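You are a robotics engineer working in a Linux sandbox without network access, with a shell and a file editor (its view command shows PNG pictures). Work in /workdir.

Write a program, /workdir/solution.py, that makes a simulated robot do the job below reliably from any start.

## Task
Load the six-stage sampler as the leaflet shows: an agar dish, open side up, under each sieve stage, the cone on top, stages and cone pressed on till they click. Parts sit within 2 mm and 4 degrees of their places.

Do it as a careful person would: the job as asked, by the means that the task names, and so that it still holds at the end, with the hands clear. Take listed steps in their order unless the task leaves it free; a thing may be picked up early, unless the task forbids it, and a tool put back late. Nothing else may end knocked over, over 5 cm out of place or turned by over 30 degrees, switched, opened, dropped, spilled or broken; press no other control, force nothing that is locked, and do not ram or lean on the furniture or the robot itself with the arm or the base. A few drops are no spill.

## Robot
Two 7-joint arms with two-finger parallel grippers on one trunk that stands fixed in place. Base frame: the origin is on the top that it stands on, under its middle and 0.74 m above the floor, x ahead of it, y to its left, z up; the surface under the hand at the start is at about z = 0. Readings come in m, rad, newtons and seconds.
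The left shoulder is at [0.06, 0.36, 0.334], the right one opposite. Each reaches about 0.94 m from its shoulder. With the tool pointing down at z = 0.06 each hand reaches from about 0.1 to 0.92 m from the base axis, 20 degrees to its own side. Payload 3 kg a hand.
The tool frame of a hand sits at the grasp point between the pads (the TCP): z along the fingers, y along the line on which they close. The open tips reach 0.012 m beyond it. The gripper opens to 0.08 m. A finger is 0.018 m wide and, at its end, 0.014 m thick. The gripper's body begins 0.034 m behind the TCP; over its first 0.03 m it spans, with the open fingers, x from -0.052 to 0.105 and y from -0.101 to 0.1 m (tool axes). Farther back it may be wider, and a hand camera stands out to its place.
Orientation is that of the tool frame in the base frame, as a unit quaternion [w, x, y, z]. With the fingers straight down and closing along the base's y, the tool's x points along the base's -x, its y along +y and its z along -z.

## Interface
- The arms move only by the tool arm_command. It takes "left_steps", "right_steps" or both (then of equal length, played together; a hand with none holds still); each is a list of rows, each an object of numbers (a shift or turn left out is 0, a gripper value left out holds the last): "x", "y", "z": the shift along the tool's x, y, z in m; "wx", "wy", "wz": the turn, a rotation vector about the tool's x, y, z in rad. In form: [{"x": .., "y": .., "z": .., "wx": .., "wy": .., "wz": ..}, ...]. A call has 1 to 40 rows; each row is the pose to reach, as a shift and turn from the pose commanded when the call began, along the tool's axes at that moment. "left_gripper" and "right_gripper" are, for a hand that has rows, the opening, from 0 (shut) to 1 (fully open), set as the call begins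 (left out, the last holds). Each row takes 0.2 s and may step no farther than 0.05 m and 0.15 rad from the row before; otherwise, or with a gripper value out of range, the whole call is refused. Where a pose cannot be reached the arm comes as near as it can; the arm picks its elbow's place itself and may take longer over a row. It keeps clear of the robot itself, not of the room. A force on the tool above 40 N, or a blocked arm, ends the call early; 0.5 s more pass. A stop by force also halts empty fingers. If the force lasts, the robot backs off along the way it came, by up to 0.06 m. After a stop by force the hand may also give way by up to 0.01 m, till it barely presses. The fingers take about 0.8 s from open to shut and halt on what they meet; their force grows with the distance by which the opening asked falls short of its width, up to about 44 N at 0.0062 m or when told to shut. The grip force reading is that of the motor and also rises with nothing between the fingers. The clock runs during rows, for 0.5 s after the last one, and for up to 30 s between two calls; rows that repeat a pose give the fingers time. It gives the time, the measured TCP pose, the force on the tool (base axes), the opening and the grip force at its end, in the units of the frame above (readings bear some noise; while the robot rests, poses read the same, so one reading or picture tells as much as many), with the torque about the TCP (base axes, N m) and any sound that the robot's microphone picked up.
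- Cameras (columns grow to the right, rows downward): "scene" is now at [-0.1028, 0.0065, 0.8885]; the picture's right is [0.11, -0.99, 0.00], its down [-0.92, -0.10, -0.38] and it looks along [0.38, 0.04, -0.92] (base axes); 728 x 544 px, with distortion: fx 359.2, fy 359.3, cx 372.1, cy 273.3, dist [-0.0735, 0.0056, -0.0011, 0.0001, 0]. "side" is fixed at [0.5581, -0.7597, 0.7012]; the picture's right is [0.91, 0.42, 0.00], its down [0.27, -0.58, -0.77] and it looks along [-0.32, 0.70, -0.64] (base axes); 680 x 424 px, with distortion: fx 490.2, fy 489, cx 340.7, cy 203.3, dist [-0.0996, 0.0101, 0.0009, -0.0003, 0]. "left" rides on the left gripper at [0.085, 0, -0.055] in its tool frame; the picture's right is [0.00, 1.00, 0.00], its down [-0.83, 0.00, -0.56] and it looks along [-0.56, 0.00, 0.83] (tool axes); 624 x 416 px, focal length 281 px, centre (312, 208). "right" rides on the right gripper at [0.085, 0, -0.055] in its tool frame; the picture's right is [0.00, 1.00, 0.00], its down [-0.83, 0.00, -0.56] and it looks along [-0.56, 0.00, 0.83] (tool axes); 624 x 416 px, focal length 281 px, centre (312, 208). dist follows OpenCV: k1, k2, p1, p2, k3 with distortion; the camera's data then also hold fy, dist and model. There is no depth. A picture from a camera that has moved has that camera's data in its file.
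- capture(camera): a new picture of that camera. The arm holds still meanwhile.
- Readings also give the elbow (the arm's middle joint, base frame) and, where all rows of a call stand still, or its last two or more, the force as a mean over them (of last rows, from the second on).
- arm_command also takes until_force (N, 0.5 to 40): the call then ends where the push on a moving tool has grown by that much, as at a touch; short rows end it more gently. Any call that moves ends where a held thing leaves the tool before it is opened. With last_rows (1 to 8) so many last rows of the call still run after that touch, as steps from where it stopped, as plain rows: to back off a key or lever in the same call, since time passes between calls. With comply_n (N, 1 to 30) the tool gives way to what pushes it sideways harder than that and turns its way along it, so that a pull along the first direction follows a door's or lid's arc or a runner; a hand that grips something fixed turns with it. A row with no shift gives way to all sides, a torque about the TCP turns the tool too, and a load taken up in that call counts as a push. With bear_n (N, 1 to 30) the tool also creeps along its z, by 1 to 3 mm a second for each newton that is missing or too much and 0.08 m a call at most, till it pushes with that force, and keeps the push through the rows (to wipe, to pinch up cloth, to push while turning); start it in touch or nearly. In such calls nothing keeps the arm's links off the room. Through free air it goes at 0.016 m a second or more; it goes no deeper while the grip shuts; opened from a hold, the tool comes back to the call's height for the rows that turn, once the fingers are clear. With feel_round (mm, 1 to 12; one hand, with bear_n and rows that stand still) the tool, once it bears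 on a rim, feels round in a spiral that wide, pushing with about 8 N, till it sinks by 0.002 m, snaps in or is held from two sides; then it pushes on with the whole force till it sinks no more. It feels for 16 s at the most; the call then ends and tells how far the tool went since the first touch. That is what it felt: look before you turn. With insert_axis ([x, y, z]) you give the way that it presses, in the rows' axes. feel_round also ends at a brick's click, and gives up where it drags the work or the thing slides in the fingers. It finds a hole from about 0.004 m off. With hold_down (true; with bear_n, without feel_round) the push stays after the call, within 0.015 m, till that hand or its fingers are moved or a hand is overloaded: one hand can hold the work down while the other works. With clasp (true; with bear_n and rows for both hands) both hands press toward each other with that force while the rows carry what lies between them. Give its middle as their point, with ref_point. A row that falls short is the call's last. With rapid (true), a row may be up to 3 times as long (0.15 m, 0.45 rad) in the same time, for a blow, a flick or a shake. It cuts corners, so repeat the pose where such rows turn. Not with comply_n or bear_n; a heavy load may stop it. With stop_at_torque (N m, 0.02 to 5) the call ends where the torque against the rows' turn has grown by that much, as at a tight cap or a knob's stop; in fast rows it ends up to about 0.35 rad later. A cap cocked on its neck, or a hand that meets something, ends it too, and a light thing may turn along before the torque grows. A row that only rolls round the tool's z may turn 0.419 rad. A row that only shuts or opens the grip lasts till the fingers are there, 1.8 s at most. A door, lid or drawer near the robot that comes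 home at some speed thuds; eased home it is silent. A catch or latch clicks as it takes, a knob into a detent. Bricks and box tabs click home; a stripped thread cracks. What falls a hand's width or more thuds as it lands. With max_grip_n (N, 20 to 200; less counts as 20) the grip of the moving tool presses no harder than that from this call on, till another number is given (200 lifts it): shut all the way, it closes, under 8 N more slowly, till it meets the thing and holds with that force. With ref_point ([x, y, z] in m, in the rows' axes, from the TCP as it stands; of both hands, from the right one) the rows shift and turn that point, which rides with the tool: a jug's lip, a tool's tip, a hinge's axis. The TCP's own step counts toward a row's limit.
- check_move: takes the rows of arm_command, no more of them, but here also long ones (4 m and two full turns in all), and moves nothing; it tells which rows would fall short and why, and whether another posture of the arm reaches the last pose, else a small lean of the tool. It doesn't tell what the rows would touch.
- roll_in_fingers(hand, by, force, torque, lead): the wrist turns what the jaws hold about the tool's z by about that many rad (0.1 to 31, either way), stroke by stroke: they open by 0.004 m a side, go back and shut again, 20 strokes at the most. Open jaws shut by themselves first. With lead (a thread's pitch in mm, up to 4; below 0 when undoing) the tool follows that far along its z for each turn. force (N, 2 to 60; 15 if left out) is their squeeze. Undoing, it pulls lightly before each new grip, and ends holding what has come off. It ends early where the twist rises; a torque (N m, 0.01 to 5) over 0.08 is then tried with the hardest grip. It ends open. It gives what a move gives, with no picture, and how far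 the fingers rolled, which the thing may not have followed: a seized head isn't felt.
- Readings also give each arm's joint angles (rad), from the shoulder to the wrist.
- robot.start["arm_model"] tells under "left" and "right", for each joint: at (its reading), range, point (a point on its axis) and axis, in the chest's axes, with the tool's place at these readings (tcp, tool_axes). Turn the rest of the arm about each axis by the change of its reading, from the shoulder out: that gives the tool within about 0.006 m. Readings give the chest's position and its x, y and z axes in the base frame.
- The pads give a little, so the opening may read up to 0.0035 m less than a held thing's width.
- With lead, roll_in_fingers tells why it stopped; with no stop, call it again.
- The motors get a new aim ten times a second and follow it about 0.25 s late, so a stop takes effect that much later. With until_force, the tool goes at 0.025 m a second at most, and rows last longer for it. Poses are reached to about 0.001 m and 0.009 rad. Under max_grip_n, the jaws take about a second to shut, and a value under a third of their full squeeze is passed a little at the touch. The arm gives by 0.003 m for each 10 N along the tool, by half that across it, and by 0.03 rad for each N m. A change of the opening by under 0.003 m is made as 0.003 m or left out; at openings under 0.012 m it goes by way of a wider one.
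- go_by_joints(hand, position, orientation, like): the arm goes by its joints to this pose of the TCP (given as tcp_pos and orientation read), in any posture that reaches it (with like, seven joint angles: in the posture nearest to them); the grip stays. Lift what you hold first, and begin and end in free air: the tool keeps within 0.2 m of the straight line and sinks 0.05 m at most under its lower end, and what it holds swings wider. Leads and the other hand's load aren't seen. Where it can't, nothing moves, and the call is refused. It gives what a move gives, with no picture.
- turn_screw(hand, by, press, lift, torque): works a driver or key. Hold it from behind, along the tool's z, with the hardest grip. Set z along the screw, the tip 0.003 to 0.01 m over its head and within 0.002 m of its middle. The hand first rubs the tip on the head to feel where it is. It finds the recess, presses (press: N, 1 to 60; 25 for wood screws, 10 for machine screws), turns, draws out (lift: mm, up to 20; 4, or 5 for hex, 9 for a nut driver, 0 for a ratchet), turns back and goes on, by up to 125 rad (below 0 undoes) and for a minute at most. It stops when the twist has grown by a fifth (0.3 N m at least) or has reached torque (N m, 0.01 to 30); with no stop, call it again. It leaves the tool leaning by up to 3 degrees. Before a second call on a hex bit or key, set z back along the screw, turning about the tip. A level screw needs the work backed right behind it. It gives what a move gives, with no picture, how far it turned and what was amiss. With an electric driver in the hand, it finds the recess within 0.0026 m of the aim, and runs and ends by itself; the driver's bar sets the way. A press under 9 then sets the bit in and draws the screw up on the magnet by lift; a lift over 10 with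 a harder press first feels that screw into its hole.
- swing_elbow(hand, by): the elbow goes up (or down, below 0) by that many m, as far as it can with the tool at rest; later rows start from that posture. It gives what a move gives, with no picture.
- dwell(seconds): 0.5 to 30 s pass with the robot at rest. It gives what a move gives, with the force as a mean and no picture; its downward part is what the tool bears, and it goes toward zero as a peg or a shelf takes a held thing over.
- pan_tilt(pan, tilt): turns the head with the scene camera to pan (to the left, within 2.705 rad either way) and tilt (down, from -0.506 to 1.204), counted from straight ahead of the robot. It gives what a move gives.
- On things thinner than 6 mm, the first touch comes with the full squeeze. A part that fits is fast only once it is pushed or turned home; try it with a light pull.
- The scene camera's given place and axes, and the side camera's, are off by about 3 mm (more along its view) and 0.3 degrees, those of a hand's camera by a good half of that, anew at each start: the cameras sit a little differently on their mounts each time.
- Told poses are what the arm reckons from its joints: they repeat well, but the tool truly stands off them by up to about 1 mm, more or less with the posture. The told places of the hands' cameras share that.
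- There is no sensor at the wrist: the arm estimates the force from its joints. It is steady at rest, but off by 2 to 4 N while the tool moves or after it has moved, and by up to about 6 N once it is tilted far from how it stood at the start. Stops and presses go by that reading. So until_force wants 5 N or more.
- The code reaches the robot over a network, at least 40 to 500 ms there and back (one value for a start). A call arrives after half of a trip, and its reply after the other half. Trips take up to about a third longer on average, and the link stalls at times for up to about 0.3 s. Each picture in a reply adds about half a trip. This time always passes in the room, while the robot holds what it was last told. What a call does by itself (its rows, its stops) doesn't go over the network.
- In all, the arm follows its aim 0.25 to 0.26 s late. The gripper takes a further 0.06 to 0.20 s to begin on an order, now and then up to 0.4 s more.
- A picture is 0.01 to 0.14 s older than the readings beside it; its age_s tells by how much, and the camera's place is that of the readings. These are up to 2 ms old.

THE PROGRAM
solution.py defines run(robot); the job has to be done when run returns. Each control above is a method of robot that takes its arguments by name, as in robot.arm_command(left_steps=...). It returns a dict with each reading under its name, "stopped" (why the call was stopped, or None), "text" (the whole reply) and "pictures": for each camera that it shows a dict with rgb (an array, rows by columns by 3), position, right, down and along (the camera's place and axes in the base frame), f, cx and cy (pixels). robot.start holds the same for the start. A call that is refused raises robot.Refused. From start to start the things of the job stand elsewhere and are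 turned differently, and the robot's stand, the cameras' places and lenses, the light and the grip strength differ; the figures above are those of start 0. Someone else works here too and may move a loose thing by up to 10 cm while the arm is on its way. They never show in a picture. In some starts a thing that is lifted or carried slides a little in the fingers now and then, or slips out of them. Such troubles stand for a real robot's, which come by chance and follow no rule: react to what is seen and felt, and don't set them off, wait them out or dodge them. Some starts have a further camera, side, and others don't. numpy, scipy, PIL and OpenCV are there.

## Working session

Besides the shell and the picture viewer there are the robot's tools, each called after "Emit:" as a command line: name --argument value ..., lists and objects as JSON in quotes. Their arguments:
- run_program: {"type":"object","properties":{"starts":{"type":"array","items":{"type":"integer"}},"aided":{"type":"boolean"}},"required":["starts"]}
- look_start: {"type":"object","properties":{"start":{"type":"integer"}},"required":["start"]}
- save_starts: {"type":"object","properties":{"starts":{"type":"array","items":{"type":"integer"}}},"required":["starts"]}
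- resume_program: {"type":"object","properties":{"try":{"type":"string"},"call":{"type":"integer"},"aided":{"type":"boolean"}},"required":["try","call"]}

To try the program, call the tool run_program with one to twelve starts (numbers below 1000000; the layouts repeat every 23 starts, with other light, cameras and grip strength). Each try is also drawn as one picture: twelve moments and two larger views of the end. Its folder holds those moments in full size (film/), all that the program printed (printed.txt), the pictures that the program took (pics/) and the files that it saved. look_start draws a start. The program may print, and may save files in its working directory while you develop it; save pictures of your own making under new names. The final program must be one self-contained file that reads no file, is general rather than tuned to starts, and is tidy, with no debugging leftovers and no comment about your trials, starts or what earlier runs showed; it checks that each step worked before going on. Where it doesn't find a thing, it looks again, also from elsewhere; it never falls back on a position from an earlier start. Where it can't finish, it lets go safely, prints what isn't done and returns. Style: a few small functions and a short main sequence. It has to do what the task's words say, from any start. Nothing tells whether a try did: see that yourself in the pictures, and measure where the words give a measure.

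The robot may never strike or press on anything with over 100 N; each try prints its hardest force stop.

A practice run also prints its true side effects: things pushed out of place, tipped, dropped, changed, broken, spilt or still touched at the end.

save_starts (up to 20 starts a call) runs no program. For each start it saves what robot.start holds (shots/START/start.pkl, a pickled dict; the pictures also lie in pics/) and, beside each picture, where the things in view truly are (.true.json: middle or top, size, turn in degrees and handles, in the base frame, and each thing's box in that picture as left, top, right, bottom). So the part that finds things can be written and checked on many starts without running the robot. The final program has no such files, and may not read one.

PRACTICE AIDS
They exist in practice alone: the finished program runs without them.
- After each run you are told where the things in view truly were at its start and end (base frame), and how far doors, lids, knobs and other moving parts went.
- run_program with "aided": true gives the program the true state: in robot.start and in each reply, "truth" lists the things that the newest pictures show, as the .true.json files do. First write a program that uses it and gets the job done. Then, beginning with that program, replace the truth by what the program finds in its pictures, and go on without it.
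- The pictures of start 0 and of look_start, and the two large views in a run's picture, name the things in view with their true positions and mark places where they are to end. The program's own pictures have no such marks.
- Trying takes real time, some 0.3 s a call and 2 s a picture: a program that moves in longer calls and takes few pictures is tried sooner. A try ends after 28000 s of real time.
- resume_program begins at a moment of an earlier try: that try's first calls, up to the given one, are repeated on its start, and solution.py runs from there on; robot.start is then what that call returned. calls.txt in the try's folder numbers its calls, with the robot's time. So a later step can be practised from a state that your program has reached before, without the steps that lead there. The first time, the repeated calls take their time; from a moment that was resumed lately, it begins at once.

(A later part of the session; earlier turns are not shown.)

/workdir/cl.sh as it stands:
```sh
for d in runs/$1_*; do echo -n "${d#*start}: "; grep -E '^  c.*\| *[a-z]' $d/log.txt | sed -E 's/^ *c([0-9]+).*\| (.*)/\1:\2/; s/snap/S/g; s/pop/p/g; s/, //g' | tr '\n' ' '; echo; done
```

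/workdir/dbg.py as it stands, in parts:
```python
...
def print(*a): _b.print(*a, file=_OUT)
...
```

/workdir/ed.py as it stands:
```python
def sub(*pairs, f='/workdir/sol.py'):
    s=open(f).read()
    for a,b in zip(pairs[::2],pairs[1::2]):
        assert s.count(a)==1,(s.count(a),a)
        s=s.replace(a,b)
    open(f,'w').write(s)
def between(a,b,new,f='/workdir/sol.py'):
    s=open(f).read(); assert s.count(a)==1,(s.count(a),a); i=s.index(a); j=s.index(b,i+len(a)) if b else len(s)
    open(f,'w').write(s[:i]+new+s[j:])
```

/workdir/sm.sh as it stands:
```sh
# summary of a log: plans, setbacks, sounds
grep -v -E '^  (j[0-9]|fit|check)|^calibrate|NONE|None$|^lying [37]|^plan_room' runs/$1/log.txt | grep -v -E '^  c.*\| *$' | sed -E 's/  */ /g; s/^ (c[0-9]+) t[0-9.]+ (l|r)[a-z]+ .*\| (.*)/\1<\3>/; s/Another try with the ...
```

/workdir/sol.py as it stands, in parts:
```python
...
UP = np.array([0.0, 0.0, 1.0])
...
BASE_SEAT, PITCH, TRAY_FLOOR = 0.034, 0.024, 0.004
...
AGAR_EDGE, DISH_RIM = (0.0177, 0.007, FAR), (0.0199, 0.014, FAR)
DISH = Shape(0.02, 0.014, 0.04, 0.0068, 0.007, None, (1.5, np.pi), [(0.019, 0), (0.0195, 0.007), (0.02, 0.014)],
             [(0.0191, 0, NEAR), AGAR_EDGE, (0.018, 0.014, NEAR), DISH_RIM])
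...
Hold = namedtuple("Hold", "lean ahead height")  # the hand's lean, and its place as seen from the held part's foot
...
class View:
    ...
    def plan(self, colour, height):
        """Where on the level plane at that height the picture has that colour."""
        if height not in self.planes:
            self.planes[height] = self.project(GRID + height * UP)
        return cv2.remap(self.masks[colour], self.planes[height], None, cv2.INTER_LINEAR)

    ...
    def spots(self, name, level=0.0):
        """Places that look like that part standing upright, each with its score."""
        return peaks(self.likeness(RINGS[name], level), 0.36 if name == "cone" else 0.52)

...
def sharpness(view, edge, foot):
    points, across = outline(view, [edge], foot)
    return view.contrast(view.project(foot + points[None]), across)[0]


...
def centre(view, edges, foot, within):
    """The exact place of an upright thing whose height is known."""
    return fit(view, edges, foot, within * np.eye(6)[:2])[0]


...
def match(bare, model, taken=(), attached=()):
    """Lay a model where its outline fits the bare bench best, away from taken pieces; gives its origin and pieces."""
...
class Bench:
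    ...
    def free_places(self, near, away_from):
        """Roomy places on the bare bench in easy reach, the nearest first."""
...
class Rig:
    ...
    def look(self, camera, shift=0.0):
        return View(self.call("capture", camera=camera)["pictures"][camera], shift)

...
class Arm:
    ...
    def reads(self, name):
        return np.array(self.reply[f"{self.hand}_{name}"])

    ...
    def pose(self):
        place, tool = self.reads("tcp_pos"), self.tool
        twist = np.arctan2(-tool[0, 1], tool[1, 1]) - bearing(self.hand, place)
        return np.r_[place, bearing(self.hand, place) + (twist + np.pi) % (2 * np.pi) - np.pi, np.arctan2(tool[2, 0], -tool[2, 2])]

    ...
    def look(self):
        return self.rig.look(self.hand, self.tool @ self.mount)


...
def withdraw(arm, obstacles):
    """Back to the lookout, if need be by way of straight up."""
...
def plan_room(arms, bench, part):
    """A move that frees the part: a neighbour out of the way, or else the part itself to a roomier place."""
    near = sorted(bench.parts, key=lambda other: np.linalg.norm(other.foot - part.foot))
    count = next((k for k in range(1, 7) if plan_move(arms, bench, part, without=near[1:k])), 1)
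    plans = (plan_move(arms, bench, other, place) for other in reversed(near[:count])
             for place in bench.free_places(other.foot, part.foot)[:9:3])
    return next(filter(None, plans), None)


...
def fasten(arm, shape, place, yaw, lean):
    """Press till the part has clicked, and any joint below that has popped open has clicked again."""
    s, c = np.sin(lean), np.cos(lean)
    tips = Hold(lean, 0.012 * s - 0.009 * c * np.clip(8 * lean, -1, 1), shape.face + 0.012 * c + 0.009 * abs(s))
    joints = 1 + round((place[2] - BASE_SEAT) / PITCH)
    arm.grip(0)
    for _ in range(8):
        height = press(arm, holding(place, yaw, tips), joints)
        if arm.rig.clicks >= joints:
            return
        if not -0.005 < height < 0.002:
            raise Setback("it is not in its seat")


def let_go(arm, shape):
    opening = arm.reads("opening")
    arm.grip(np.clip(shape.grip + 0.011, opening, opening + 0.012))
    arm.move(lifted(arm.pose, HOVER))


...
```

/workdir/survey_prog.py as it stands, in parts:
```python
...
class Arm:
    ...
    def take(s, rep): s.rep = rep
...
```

```bash
cd /workdir && sh cl.sh 049; sh sm.sh 049_start64 | tail -22 | cut -c1-200; grep -h 'left the tool' runs/04[49]*/log.txt | grep '^  c' | cut -c1-75 | sed 's/  */ /g'
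```

```text
61: 144:S 212:S 282:S 350:S 420:Spp 421:SS 497:S 522:thud 604:S 
63: 197:S 271:S 386:S 456:S 526:S 599:S 644:S 
64: 143:S 228:S 302:S 376:S 505:thud 749:S 830:ppp 831:SSSp 832:S 835:S 836:p 
65: 145:S 221:S 303:S 376:S 449:Sp 450:S 523:S 575:S 
66: 136:S 208:S 317:S 465:Spp 466:SS 545:S 621:S 664:S 
67: 139:S 216:S 288:S 362:S 436:Sp 437:S 527:pp 528:SS 529:Sp 530:S 576:S 
dish [445 -40 0. ] right twist 0.00 lean 0.0 to [282 47 58 ]
purple [258 191 0. ] right twist -0.30 lean 0.0 to [282 47 58 ];c228<snap>
dish [246 -95 4. ] left twist 1.20 lean 0.72 to [282 47 82 ]
blue [371 438 0. ] left twist -0.00 lean 0.3 to [282 47 82 ];c302<snap>
dish [ 282 -255 4. ] right twist -0.45 lean 0.3 to [282 47 106 ]
green [328 334 0. ] left twist -0.90 lean 0.3 to [282 47 106 ];c376<snap>
dish [600 -47 0. ] right twist -1.50 lean 0.15 to [282 47 130 ]
yellow [157 65 0. ] right twist -1.35 lean 0.15 to [282 47 130 ];!! seen_hold it left the fingers; yellow part: it left the fingers.
yellow [282 47 132 ] left twist -0.00 lean 0.0 to [282 47 130 ]; yellow part: it is not where it was looked for.
yellow [153 39 0. ] right twist -1.65 lean 0.3 to [282 47 130 ]; yellow part: the right arm did not arrive (stopped in row 3 (right hand): the held thing left the tool; the commanded pose is now the m
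yellow [282 47 132 ] right twist 0.00 lean 0.0 to [282 47 130 ]; yellow part: it is not where it was looked for.
yellow [126 75 0. ] right twist 0.00 lean 0.45 to [282 47 130 ];c505<thud>; yellow part: the right arm did not arrive (stopped in row 5 (right hand): the held thing left the tool; the commanded pose i
yellow [282 47 132 ] left twist 1.80 lean 0.0 to [282 47 130 ]; yellow part: it is not where it was looked for.
yellow [124 73 0. ] TILT 3.14 -0.95 right twist -1.35 lean 0.3 to [180 -20 0.];lying 1 views 0.70 yellow [124 74 0. ] 3.14 0.89
yellow [178 -21 0. ] TILT 3.14 -2.36 right twist 1.50 lean 0.3 to [460 140 0.];lying 1 views 0.70 yellow [179 -20 0. ] 3.14 -1.92
yellow [461 138 0. ] TILT 3.14 1.45 left twist -0.00 lean 0.15 to [420 420 0.];lying 1 views 0.70 yellow [461 141 0. ] 3.14 -0.77
yellow [419 419 0. ] TILT 3.14 0.64 left twist 1.34 lean 0.95 to [500 580 0.];lying 1 views 0.60 yellow [420 420 0. ] 3.14 0.25
yellow [499 580 0. ] TILT 1.57 -0.88 left twist -1.35 lean 0.45 to [420 420 0.];lying 1 views 0.71 yellow [500 579 0. ] 1.57 -0.94
yellow [424 437 0. ] left twist -0.00 lean 0.15 to [282 47 130 ];c749<snap>
dish [ 335 -436 0. ] right twist 0.00 lean 0.3 to [282 47 154 ]
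red [420 303 0. ] left twist 0.30 lean 0.15 to [282 47 154 ];c830<pop, pop, pop>;c831<snap, snap, snap, pop>;c832<snap>;c835<snap>;c836<pop>; red part: it is not in its seat.
red [282 47 156 ] right twist -1.80 lean 0.0 to [282 47 154 ]; red part: it is not where it was looked for.;Not loaded: red, cone; it is nowhere to be seen.;END [('d', -2, 11), ('d', -5, 11), ('d', -4
 c259 t378.2 left [356. 299.6 107.2] F[-1.6 0.7 -0.3] o0.031 q3 0.188 ro
 c77 t119.8 left [173.2 296.8 80.3] F[-1. 0.2 -2.5] o0.0345 q3 0.372 ro
 c522 t741.6 right [119.9 135.1 255.4] F[-0.3 0.9 0.4] o0.0187 q3 0.75 r
 c298 t341.7 right [218.5 31.9 120.3] F[ 0. -2.2 1.2] o0.0112 q3 0.52 r
 c421 t565.7 right [158.7 62.9 78. ] F[ 1. 0.8 -1. ] o0.0353 q3 0.583 
 c463 t617.5 right [147.7 43.1 94.9] F[ 1.4 -1.5 -1. ] o0.0399 q3 0.813 
 c505 t666.5 right [154.6 72.6 210. ] F[ 0.1 -2.4 -1.2] o0.0353 q3 0.801 
 c262 t347.6 left [501.3 523.2 79.8] F[1.2 1. 1.1] o0.0467 q3 -0.084 row
 c373 t494.0 left [198.7 658.9 78.8] F[0.3 0.9 1.3] o0.0385 q3 -0.503 row
 c410 t542.3 left [356.6 553.7 95.9] F[ 0.3 -1.9 3.5] o0.0308 q3 -0.26 r
```

```bash
cd /workdir && grep -E '^  c8(2[4-9]|[3-6][0-9]) ' runs/049_start64/log.txt | sed -E 's/  */ /g; s/ t[0-9.]+ left//; s/ o0.*q3 [-0-9.]+//' | cut -c1-90; sed -n 835,870p runs/049_start64/calls.txt | awk '{printf "%s:%s ",$1,$2}'
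```

```text
 c824 [277.8 54.3 195.2] F[ 0.7 1. 12.4] | 
 c825 [277.6 54.6 194.9] F[ 0.8 0.4 16.8] | 
 c826 [277.6 54.6 194.8] F[ 0.7 1. 18.8] | 
 c827 [277.6 55. 194.7] F[ 0.5 0.6 20.7] | 
 c828 [277.7 55.1 194.5] F[-0.2 0.4 22.9] | 
 c829 [278. 55.3 194.1] F[ 0.7 -1.1 24.5] | 
 c830 [278. 54.6 192.6] F[ 3.5 -3.3 22.5] | pop, pop, pop
 c831 [278. 54.3 191.6] F[ 3.3 -4.1 22.9] | snap, snap, snap, pop
 c832 [278.4 53.9 191.5] F[ 2.1 -3.4 25.8] | snap
 c833 [278.4 53.8 191.4] F[ 1.4 -2.3 28.7] | 
 c834 [278.5 53.8 191.4] F[ 0.7 -1.4 31. ] | 
 c835 [278.6 53.8 191.4] F[ 0.2 -0.3 34.5] | snap
 c836 [278.6 53.5 193.8] F[ 1.2 -1.7 -4.2] | pop
 c839 [278.4 52.3 200. ] F[ 0.6 2.4 16.1] | 
 c840 [278.4 52.1 200. ] F[ 0.2 2.4 18.9] | 
 c841 [278.4 52.6 199.9] F[-0.1 2.5 21.4] | 
 c842 [278.5 52.6 199.8] F[-0.3 2.3 23.8] | 
 c843 [278.2 52.5 199.8] F[ 1.1 2.8 25.9] | 
 c844 [278.1 52.5 199.7] F[ 0.7 2.5 30.1] | 
 c845 [278.1 52.5 199.7] F[ 0.7 2.7 32.5] | 
 c846 [278.1 52.5 199.7] F[ 0.5 3.1 32.4] | 
835:1132.0 836:1135.5 837:1136.3 838:1137.3 839:1138.1 840:1139.1 841:1140.0 842:1141.0 843:1141.9 844:1142.9 845:1143.8 846:1152.4 847:1156.0 848:1156.7 849:1157.7 850:1158.6 851:1159.6 852:1159.7 853:1163.2 854:1163.3 855:1165.1 856:1165.1 857:1165.2 858:1170.1 859:1170.2 860:1171.2 861:1171.2 862:1174.6 863:1174.6 864:1175.6 865:1176.5 866:1176.6 867:1179.9 868:1179.9 869:1180.0 870:1180.1 
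```

```bash
cd /workdir && cat > pops.py <<'E'
import re,glob,sys,collections
R=collections.defaultdict(list)
for f in sorted(sum((glob.glob(f'runs/{a}_*/log.txt') for a in sys.argv[1:]),[])):
    for blk in open(f).read().split('\nplan_move ')[1:]:
        m=re.match(r'(\w+) .* lean (\S+) to',blk.split('\n')[0])
        if not m or 'snap' not in blk: continue
        z=[(float(a.split()[2]),float(b.split()[2])) for a,b in re.findall(r'\[(.*?)\] F\[(.*?)\] o0\.0(?:00\d)? ',blk)]; z=[a for a,b in z if b>9]
        R[('cone' if m[1]=='cone' else 'stage',float(m[2]))].append(f"{m[1][0]}{z[0]-min(z):.1f}"+'p'*('pop' in blk))
for k in sorted(R): print(k,*R[k])
E
python pops.py 044 049
```

```text
('cone', 0.0) c1.4 c1.2p
('cone', 0.15) c1.5p c1.1 c1.2 c1.4 c1.0 c1.4 c1.7
('cone', 0.3) c1.8 c1.4 c1.5
('cone', 0.72) c1.6
('stage', -0.15) r2.2p
('stage', 0.0) g0.7 y0.9 p1.0 b1.3 p0.9 g1.1 b0.9
('stage', 0.15) b3.0p p1.1p y1.3 r1.2p p0.0 r4.0p b1.0 b3.8p y1.2 r0.7p p1.3 b3.3 y4.7p g2.9p b3.1 p3.4 b3.4p g1.4p p1.1 y2.9 r4.7p b3.6 p1.1 p3.5 r3.6p
('stage', 0.3) b0.7 b1.1 b0.6p g1.2 p0.9 b1.1 r1.1p b1.1p r1.4p b1.2 p0.7 r1.2 b0.0 g0.9 r1.2 b1.0 g1.1 y1.6p b1.2 p1.1 b1.1 g1.1 y1.3 r0.9 b1.2 g1.1 b1.1 y1.5p b1.3 p1.3 b1.2 g1.5p b1.3 y1.5p
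('stage', 0.45) b1.2 g1.1 y1.0 r1.4
('stage', 0.6) g1.1 y1.4 b1.3 r1.5 r1.2 y1.1 g1.2
('stage', 0.72) g1.3 y1.3 p0.0 b1.0 b1.4
('stage', 0.82) y1.2
```

```bash
cd /workdir && python - <<'E'
from ed import *
sub('''    tips = Hold(lean, 0.012 * s - 0.009 * c * np.clip(8 * lean, -1, 1), shape.face + 0.012 * c + 0.009 * abs(s))
''','''    sunk = min(0.018 * c, (shape.height - shape.face) * c / max(abs(s), 0.01))  # how much of the tips' width lies inside the rim
    tips = Hold(lean, 0.012 * s - np.clip(8 * lean, -1, 1) * (0.009 * c - max(sunk - 0.0105, 0)), shape.face + 0.012 * c + 0.009 * abs(s))
''','''             for place in bench.free_places(other.foot, part.foot)[:9:3])
    return next(filter(None, plans), None)
''','''             for place in bench.free_places(other.foot, part.foot)[:24 if part.tilt else 9:3])
    return min(islice(filter(None, plans), 8 if part.tilt else 1), key=lambda plan: plan.hold.lean - plan.take[4], default=None)
''','''"""A move that frees the part: a neighbour out of the way, or else the part itself to a roomier place."""''',
'''"""A move that frees the part: a neighbour out of the way, or else the part itself to a roomier place, righted if fallen."""''',
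'''            let_go(arm, shape)
        withdraw(arm, obstacles)
''','''            let_go(arm, shape)
        with suppress(Setback):
            withdraw(arm, obstacles)
''')
E
cat > exp12.py <<'E'
_lg = let_go
def let_go(arm, shape):
    z = arm.pose[2]; _lg(arm, shape)
    if shape is DISH and np.linalg.norm((arm.pose[:3] - arm.axis)[:2]) < 0.02 and arm.reads('opening') > 0.045:
        place = arm.axis + (BASE_SEAT + PITCH * round((z - 0.021 - BASE_SEAT) / PITCH)) * UP; v = arm.look()
        f = centre(v, DISH.edges, place, 0.005)
        print('  after', [round(float(s), 2) for s, p in v.spots('dish', place[2]) if np.linalg.norm((p - place)[:2]) < 0.014], (f - place)[:2] * 1000, round(sharpness(v, AGAR_EDGE, f) / sharpness(v, DISH_RIM, f), 2))
E
cat sol.py dbg.py exp12.py > solution.py; python -c "import solution"
```

```text
(no output)
```

Emit:
run_program --starts '[46,47,48,50,52,57]' --aided true

```text
start 46: the program ran to its end; ended at 443 s after 288 calls; force stops 0; side effects: as stage5 is still touched; picture: runs/050_start46/film.png
truly, at the start (base frame, m): small agar dish middle [0.448, -0.236, 0.007], turned 49.0 degrees; small agar dish middle [0.304, -0.223, 0.011], turned 42.0 degrees; small agar dish middle [0.353, -0.066, 0.007], turned 83.0 degrees; small agar dish middle [0.282, -0.089, 0.007], turned 124.0 degrees; small agar dish middle [0.419, -0.134, 0.007], turned 15.0 degrees; small agar dish middle [0.166, -0.45, 0.007], turned -10.0 degrees; sieve stage middle [0.387, 0.302, 0.015], turned -7.0 degrees; sieve stage middle [0.192, 0.393, 0.015], turned -44.0 degrees; sieve stage middle [0.292, 0.393, 0.015], turned -162.0 degrees; sieve stage middle [0.192, 0.147, 0.015], turned -74.0 degrees; sieve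 stage middle [0.007, 0.207, 0.015], turned 27.0 degrees; sieve stage middle [0.361, 0.169, 0.015], turned -158.0 degrees; inlet cone middle [0.351, 0.065, 0.026], turned -91.0 degrees; leaflet middle [0.584, 0.122, 0.133], turned -88.0 degrees
truly, at the end (base frame, m): small agar dish middle [0.448, -0.236, 0.007], turned 49.0 degrees; small agar dish middle [0.304, -0.223, 0.011], turned 42.0 degrees; small agar dish middle [0.224, -0.003, 0.065], turned 106.0 degrees; small agar dish middle [0.224, -0.003, 0.041], turned 174.0 degrees; small agar dish middle [0.419, -0.134, 0.007], turned 15.0 degrees; small agar dish middle [0.166, -0.45, 0.007], turned -10.0 degrees; sieve stage middle [0.224, -0.003, 0.049], turned -38.0 degrees; sieve stage middle [0.177, 0.393, 0.026], turned -99.0 degrees; sieve stage middle [0.341, 0.501, 0.015], turned -143.0 degrees; sieve stage middle [0.192, 0.147, 0.015], turned -74.0 degrees; sieve stage middle [0.007, 0.207, 0.015], turned 27.0 degrees; sieve stage middle [0.361, 0.169, 0.015], turned -158.0 degrees; inlet cone middle [0.351, 0.065, 0.026], turned -91.0 degrees; dish tray middle [0.312, -0.252, 0.005], turned -86.0 degrees
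plan_room for purple: blue
Another try with the purple part: it left the fingers.
Another try with the purple part: it is not where it was looked for.
plan_room for purple: None
plan_room for purple: None
plan_room for purple: None
plan_room for purple: None
Not loaded: purple, dish, blue, dish, green, dish, yellow, dish, red, cone; it is out of reach.
END [('d', -10, 0), ('d', -6, 0), ('d', -10, 0), ('d', -10, 0), ('t', 3, 135), ('t', -10, 0), ('t', -10, 0), ('t', -10, 0), ('t', -10, 0), ('c', -10,

start 47: the program ran to its end; ended at 842 s after 580 calls; force stops 0; side effects: none; picture: runs/050_start47/film.png
truly, at the start (base frame, m): small agar dish middle [0.359, -0.075, 0.007], turned -112.0 degrees; small agar dish middle [0.429, -0.252, 0.007], turned 160.0 degrees; small agar dish middle [0.534, -0.135, 0.007], turned -92.0 degrees; small agar dish middle [0.322, -0.277, 0.011], turned 78.0 degrees; small agar dish middle [0.278, -0.163, 0.011], turned -140.0 degrees; small agar dish middle [0.107, -0.164, 0.007], turned -3.0 degrees; sieve stage middle [0.435, 0.358, 0.015], turned -111.0 degrees; sieve stage middle [0.14, 0.113, 0.015], turned 175.0 degrees; sieve stage middle [0.209, 0.45, 0.015], turned 158.0 degrees; sieve stage middle [0.265, 0.188, 0.015], turned -152.0 degrees; sieve stage middle [0.359, 0.043, 0.015], turned 118.0 degrees; sieve stage middle [0.302, 0.332, 0.015], turned -179.0 degrees; inlet cone middle [0.392, 0.222, 0.026], turned -9.0 degrees; leaflet middle [0.597, 0.178, 0.133], turned -91.0 degrees
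truly, at the end (base frame, m): small agar dish middle [0.247, 0.005, 0.041], turned -66.0 degrees; small agar dish middle [0.249, 0.004, 0.137], turned 114.0 degrees; small agar dish middle [0.248, 0.004, 0.161], turned -69.0 degrees; small agar dish middle [0.248, 0.005, 0.113], turned 144.0 degrees; small agar dish middle [0.248, 0.004, 0.065], turned -162.0 degrees; small agar dish middle [0.248, 0.004, 0.089], turned -6.0 degrees; sieve stage middle [0.248, 0.004, 0.049], turned -165.0 degrees; sieve stage middle [0.248, 0.004, 0.073], turned 165.0 degrees; sieve stage middle [0.248, 0.004, 0.097], turned -15.0 degrees; sieve stage middle [0.248, 0.004, 0.121], turned -159.0 degrees; sieve stage middle [0.248, 0.004, 0.145], turned 127.0 degrees; sieve stage middle [0.248, 0.004, 0.169], turned 126.0 degrees; inlet cone middle [0.248, 0.004, 0.205], turned -49.0 degrees
Another try with the blue part: it is not where it was looked for.
The sampler is loaded; 7 of its 7 joints have clicked.
END [('c', 1, 0)] 13 [2. 1.]

start 48: the program ran to its end; ended at 893 s after 655 calls; force stops 0; side effects: none; picture: runs/050_start48/film.png
truly, at the start (base frame, m): small agar dish middle [0.101, 0.149, 0.007], turned 157.0 degrees; small agar dish middle [0.386, -0.173, 0.011], turned -48.0 degrees; small agar dish middle [0.308, -0.028, 0.011], turned 156.0 degrees; small agar dish middle [0.316, 0.288, 0.007], turned 159.0 degrees; small agar dish middle [0.424, 0.199, 0.007], turned 163.0 degrees; small agar dish middle [0.125, 0.073, 0.007], turned -37.0 degrees; sieve stage middle [0.259, 0.453, 0.015], turned 29.0 degrees; sieve stage middle [0.128, 0.249, 0.015], turned 98.0 degrees; sieve stage middle [0.222, 0.574, 0.015], turned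 114.0 degrees; sieve stage middle [0.376, 0.442, 0.015], turned 131.0 degrees; sieve stage middle [0.34, 0.576, 0.015], turned -73.0 degrees; sieve stage middle [0.213, 0.363, 0.015], turned -96.0 degrees; inlet cone middle [0.428, 0.314, 0.026], turned -96.0 degrees; leaflet middle [0.588, 0.346, 0.133], turned -82.0 degrees
truly, at the end (base frame, m): small agar dish middle [0.248, 0.166, 0.065], turned -166.0 degrees; small agar dish middle [0.248, 0.166, 0.161], turned -26.0 degrees; small agar dish middle [0.248, 0.167, 0.137], turned -175.0 degrees; small agar dish middle [0.248, 0.166, 0.041], turned 129.0 degrees; small agar dish middle [0.248, 0.166, 0.113], turned -174.0 degrees; small agar dish middle [0.248, 0.167, 0.089], turned -75.0 degrees; sieve stage middle [0.248, 0.166, 0.049], turned -15.0 degrees; sieve stage middle [0.248, 0.166, 0.073], turned 113.0 degrees; sieve stage middle [0.248, 0.166, 0.097], turned 24.0 degrees; sieve stage middle [0.248, 0.166, 0.121], turned 37.0 degrees; sieve stage middle [0.248, 0.166, 0.145], turned -157.0 degrees; sieve stage middle [0.248, 0.166, 0.17], turned -144.0 degrees; inlet cone middle [0.248, 0.166, 0.205], turned -135.0 degrees; leaflet middle [0.588, 0.346, 0.133], turned -82.0 degrees
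plan_room for purple: purple
The sampler is loaded; 7 of its 7 joints have clicked.
END [('t', 1, 0), ('c', 1, 0)] 13 [0. 1.]

start 50: the program ran to its end; ended at 976 s after 649 calls; force stops 0; side effects: none; picture: runs/050_start50/film.png
truly, at the start (base frame, m): small agar dish middle [0.344, 0.149, 0.007], turned -119.0 degrees; small agar dish middle [0.391, -0.258, 0.011], turned 69.0 degrees; small agar dish middle [0.122, -0.227, 0.007], turned 107.0 degrees; small agar dish middle [0.414, 0.081, 0.007], turned -11.0 degrees; small agar dish middle [0.472, -0.256, 0.011], turned -83.0 degrees; small agar dish middle [0.371, -0.075, 0.007], turned 157.0 degrees; sieve stage middle [0.447, 0.43, 0.015], turned -78.0 degrees; sieve stage middle [0.202, 0.047, 0.015], turned -59.0 degrees; sieve stage middle [0.197, 0.282, 0.015], turned -34.0 degrees; sieve stage middle [0.322, 0.423, 0.015], turned -55.0 degrees; sieve stage middle [0.315, 0.237, 0.015], turned -24.0 degrees; sieve stage middle [0.261, 0.137, 0.015], turned -76.0 degrees; inlet cone middle [0.41, 0.272, 0.026], turned -91.0 degrees; leaflet middle [0.638, 0.245, 0.133], turned -88.0 degrees
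truly, at the end (base frame, m): small agar dish middle [0.301, 0.017, 0.089], turned -106.0 degrees; small agar dish middle [0.3, 0.017, 0.113], turned 58.0 degrees; small agar dish middle [0.3, 0.018, 0.137], turned 100.0 degrees; small agar dish middle [0.301, 0.018, 0.065], turned 28.0 degrees; small agar dish middle [0.3, 0.016, 0.161], turned -15.0 degrees; small agar dish middle [0.301, 0.018, 0.041], turned 120.0 degrees; sieve stage middle [0.3, 0.017, 0.049], turned -126.0 degrees; sieve stage middle [0.3, 0.017, 0.073], turned -20.0 degrees; sieve stage middle [0.3, 0.017, 0.097], turned -45.0 degrees; sieve stage middle [0.3, 0.017, 0.121], turned -123.0 degrees; sieve stage middle [0.3, 0.017, 0.145], turned -25.0 degrees; sieve stage middle [0.3, 0.017, 0.17], turned -86.0 degrees; inlet cone middle [0.3, 0.017, 0.205], turned -131.0 degrees; dish tray middle [0.404, -0.272, 0.005], turned -103.0 degrees
Another try with the dish part: the right arm did not arrive (stopped in row 6 (right hand): the held thing left the tool; the commanded pose is now t
Another try with the dish part: it is not where it was looked for.
Another try with the cone part: the left arm did not arrive (stopped in row 9 (left hand): the held thing left the tool; the commanded pose is now the
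Another try with the cone part: it is not where it was looked for.
The sampler is loaded; 7 of its 7 joints have clicked.
END [('t', 1, 0), ('c', 1, 0)] 13 [1. 2.]

start 52: the program ran to its end; ended at 1036 s after 637 calls; force stops 0; side effects: none; picture: runs/050_start52/film.png
truly, at the start (base frame, m): small agar dish middle [0.371, 0.015, 0.007], turned 132.0 degrees; small agar dish middle [0.335, -0.22, 0.011], turned -86.0 degrees; small agar dish middle [0.242, -0.131, 0.011], turned -89.0 degrees; small agar dish middle [0.43, -0.152, 0.007], turned 173.0 degrees; small agar dish middle [0.157, 0.012, 0.007], turned -35.0 degrees; small agar dish middle [0.445, -0.263, 0.007], turned -147.0 degrees; sieve stage middle [0.25, 0.525, 0.015], turned 109.0 degrees; sieve stage middle [0.157, 0.261, 0.015], turned 127.0 degrees; sieve stage middle [0.467, 0.408, 0.015], turned 0.0 degrees; sieve stage middle [0.28, 0.243, 0.015], turned -97.0 degrees; sieve stage middle [0.357, 0.519, 0.015], turned 149.0 degrees; sieve stage middle [0.172, 0.156, 0.015], turned 4.0 degrees; inlet cone middle [0.474, 0.177, 0.026], turned 28.0 degrees; leaflet middle [0.65, 0.236, 0.133], turned -92.0 degrees
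truly, at the end (base frame, m): small agar dish middle [0.285, 0.117, 0.041], turned 141.0 degrees; small agar dish middle [0.285, 0.118, 0.137], turned -14.0 degrees; small agar dish middle [0.285, 0.117, 0.089], turned -25.0 degrees; small agar dish middle [0.284, 0.117, 0.113], turned -143.0 degrees; small agar dish middle [0.285, 0.117, 0.161], turned -79.0 degrees; sieve stage middle [0.285, 0.117, 0.049], turned 21.0 degrees; sieve stage middle [0.285, 0.117, 0.073], turned 118.0 degrees; sieve stage middle [0.285, 0.117, 0.097], turned -54.0 degrees; sieve stage middle [0.285, 0.117, 0.121], turned -94.0 degrees; sieve stage middle [0.285, 0.117, 0.145], turned 73.0 degrees; sieve stage middle [0.285, 0.117, 0.169], turned -4.0 degrees; inlet cone middle [0.285, 0.117, 0.205], turned 4.0 degrees
plan_room for purple: red
The sampler is loaded; 7 of its 7 joints have clicked.
END [('c', 1, 0)] 12 [1. 1.]

start 57: the program ran to its end; ended at 805 s after 603 calls; force stops 0; side effects: none; picture: runs/050_start57/film.png
truly, at the start (base frame, m): small agar dish middle [0.403, 0.012, 0.007], turned -148.0 degrees; small agar dish middle [0.117, 0.001, 0.007], turned 45.0 degrees; small agar dish middle [0.499, -0.185, 0.007], turned -73.0 degrees; small agar dish middle [0.331, -0.14, 0.011], turned -86.0 degrees; small agar dish middle [0.379, -0.243, 0.011], turned -91.0 degrees; small agar dish middle [0.417, -0.366, 0.007], turned 159.0 degrees; sieve stage middle [0.468, 0.308, 0.015], turned 91.0 degrees; sieve stage middle [0.37, 0.176, 0.015], turned -63.0 degrees; sieve stage middle [0.379, 0.288, 0.015], turned -85.0 degrees; sieve stage middle [0.47, 0.183, 0.015], turned -170.0 degrees; sieve stage middle [0.201, 0.219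, 0.015], turned -122.0 degrees; sieve stage middle [0.183, 0.1, 0.015], turned -116.0 degrees; inlet cone middle [0.234, 0.341, 0.026], turned -164.0 degrees; leaflet middle [0.649, 0.168, 0.133], turned -86.0 degrees; dish tray middle [0.361, -0.18, 0.005], turned -93.0 degrees
truly, at the end (base frame, m): small agar dish middle [0.304, 0.078, 0.041], turned -97.0 degrees; small agar dish middle [0.305, 0.078, 0.065], turned 53.0 degrees; small agar dish middle [0.305, 0.079, 0.113], turned 58.0 degrees; small agar dish middle [0.305, 0.079, 0.089], turned -21.0 degrees; small agar dish middle [0.305, 0.079, 0.137], turned -32.0 degrees; small agar dish middle [0.305, 0.078, 0.161], turned 169.0 degrees; sieve stage middle [0.305, 0.078, 0.049], turned 41.0 degrees; sieve stage middle [0.305, 0.078, 0.073], turned -20.0 degrees; sieve stage middle [0.305, 0.078, 0.097], turned -123.0 degrees; sieve stage middle [0.305, 0.078, 0.121], turned 166.0 degrees; sieve stage middle [0.305, 0.078, 0.145], turned -137.0 degrees; sieve stage middle [0.305, 0.078, 0.169], turned -173.0 degrees; inlet cone middle [0.305, 0.078, 0.205], turned -137.0 degrees
Another try with the dish part: it is not where it was looked for.
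Another try with the cone part: it is not where it was looked for.
The sampler is loaded; 7 of its 7 joints have clicked.
END [('c', 1, 0)] 13 [1. 1.]
```

```bash
cd /workdir && sh cl.sh 050; python pops.py 050; grep '  after' runs/050_*/log.txt | cut -c1-200
```

```text
46: 159:S 
47: 151:S 226:S 312:S 381:S 456:Spp 457:SS 529:S 571:S 
48: 233:S 304:S 380:S 447:Sp 448:S 531:S 602:S 646:S 
50: 138:S 162:thud 257:S 335:S 409:S 480:S 557:S 580:thud 640:S 
52: 135:S 287:S 366:S 444:Sp 445:S 511:S 584:S 628:S 
57: 164:S 245:S 313:S 384:S 460:S 531:Spp 532:SS 594:S 
('cone', 0.0) c1.3
('cone', 0.15) c1.1 c1.3 c1.2
('cone', 0.3) c1.5
('stage', 0.0) g1.4 y1.2p y1.0 g1.2p p1.1 y1.2
('stage', 0.15) b1.1 p1.1 b1.4 p0.8 r1.1 b1.2 b1.0 g1.0 r1.6p
('stage', 0.3) b1.4 p0.8 b0.9 g1.4p y0.9 g0.9 b1.3 y1.2 r1.0 b1.0
('stage', 0.45) r1.2 b1.3
('stage', 0.72) b1.0 r1.1 b0.9
('stage', 0.82) p1.2
runs/050_start46/log.txt:  after [1.0] [ 0.37 -0.16] 1.47
runs/050_start46/log.txt:  after [0.99] [ 0.25 -0.27] 0.81
runs/050_start47/log.txt:  after [0.99] [-1.12  1.02] 1.37
runs/050_start47/log.txt:  after [0.99] [-0.1   0.21] 0.79
runs/050_start47/log.txt:  after [0.99] [-0.02 -0.69] 0.97
runs/050_start47/log.txt:  after [0.99] [0.   0.83] 0.87
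runs/050_start47/log.txt:  after [0.97] [ 0.4  -0.92] 0.86
runs/050_start47/log.txt:  after [0.99] [0.12 0.04] 0.95
runs/050_start48/log.txt:  after [0.99] [-2.91  3.22] 0.44
runs/050_start48/log.txt:  after [0.99] [-0.19  0.3 ] 0.81
runs/050_start48/log.txt:  after [0.99] [0.77 0.3 ] 0.81
runs/050_start48/log.txt:  after [0.98] [0.01 0.08] 0.91
runs/050_start48/log.txt:  after [0.99] [-0.34  0.5 ] 0.81
runs/050_start48/log.txt:  after [0.99] [-0.47  0.45] 1.01
runs/050_start50/log.txt:  after [0.97] [ 0.09 -0.25] 1.04
runs/050_start50/log.txt:  after [] [-13.99  17.11] 2.36
runs/050_start50/log.txt:  after [0.98] [0.56 0.94] 0.76
runs/050_start50/log.txt:  after [0.96] [0.58 0.06] 0.84
runs/050_start50/log.txt:  after [0.97] [-0.13 -0.32] 0.81
runs/050_start50/log.txt:  after [0.99] [-0.06  1.  ] 0.65
runs/050_start50/log.txt:  after [0.99] [ 0.36 -1.01] 0.94
runs/050_start52/log.txt:  after [0.99] [-3.51  3.65] 0.39
runs/050_start52/log.txt:  after [1.0] [0.72 1.05] 0.77
runs/050_start52/log.txt:  after [0.99] [0.17 0.06] 0.77
runs/050_start52/log.txt:  after [0.99] [-0.22  0.23] 0.82
runs/050_start52/log.txt:  after [0.99] [0.37 0.78] 0.83
runs/050_start52/log.txt:  after [1.0] [ 0.36 -0.02] 0.96
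runs/050_start57/log.txt:  after [0.99] [-1.04 -0.93] 1.22
runs/050_start57/log.txt:  after [1.0] [ 0.33 -0.65] 0.62
runs/050_start57/log.txt:  after [1.0] [-0.15  0.31] 0.9
runs/050_start57/log.txt:  after [0.99] [-0.26 -0.04] 0.85
runs/050_start57/log.txt:  after [0.98] [-0.1   0.74] 0.87
runs/050_start57/log.txt:  after [0.99] [0.23 0.45] 1.01
```

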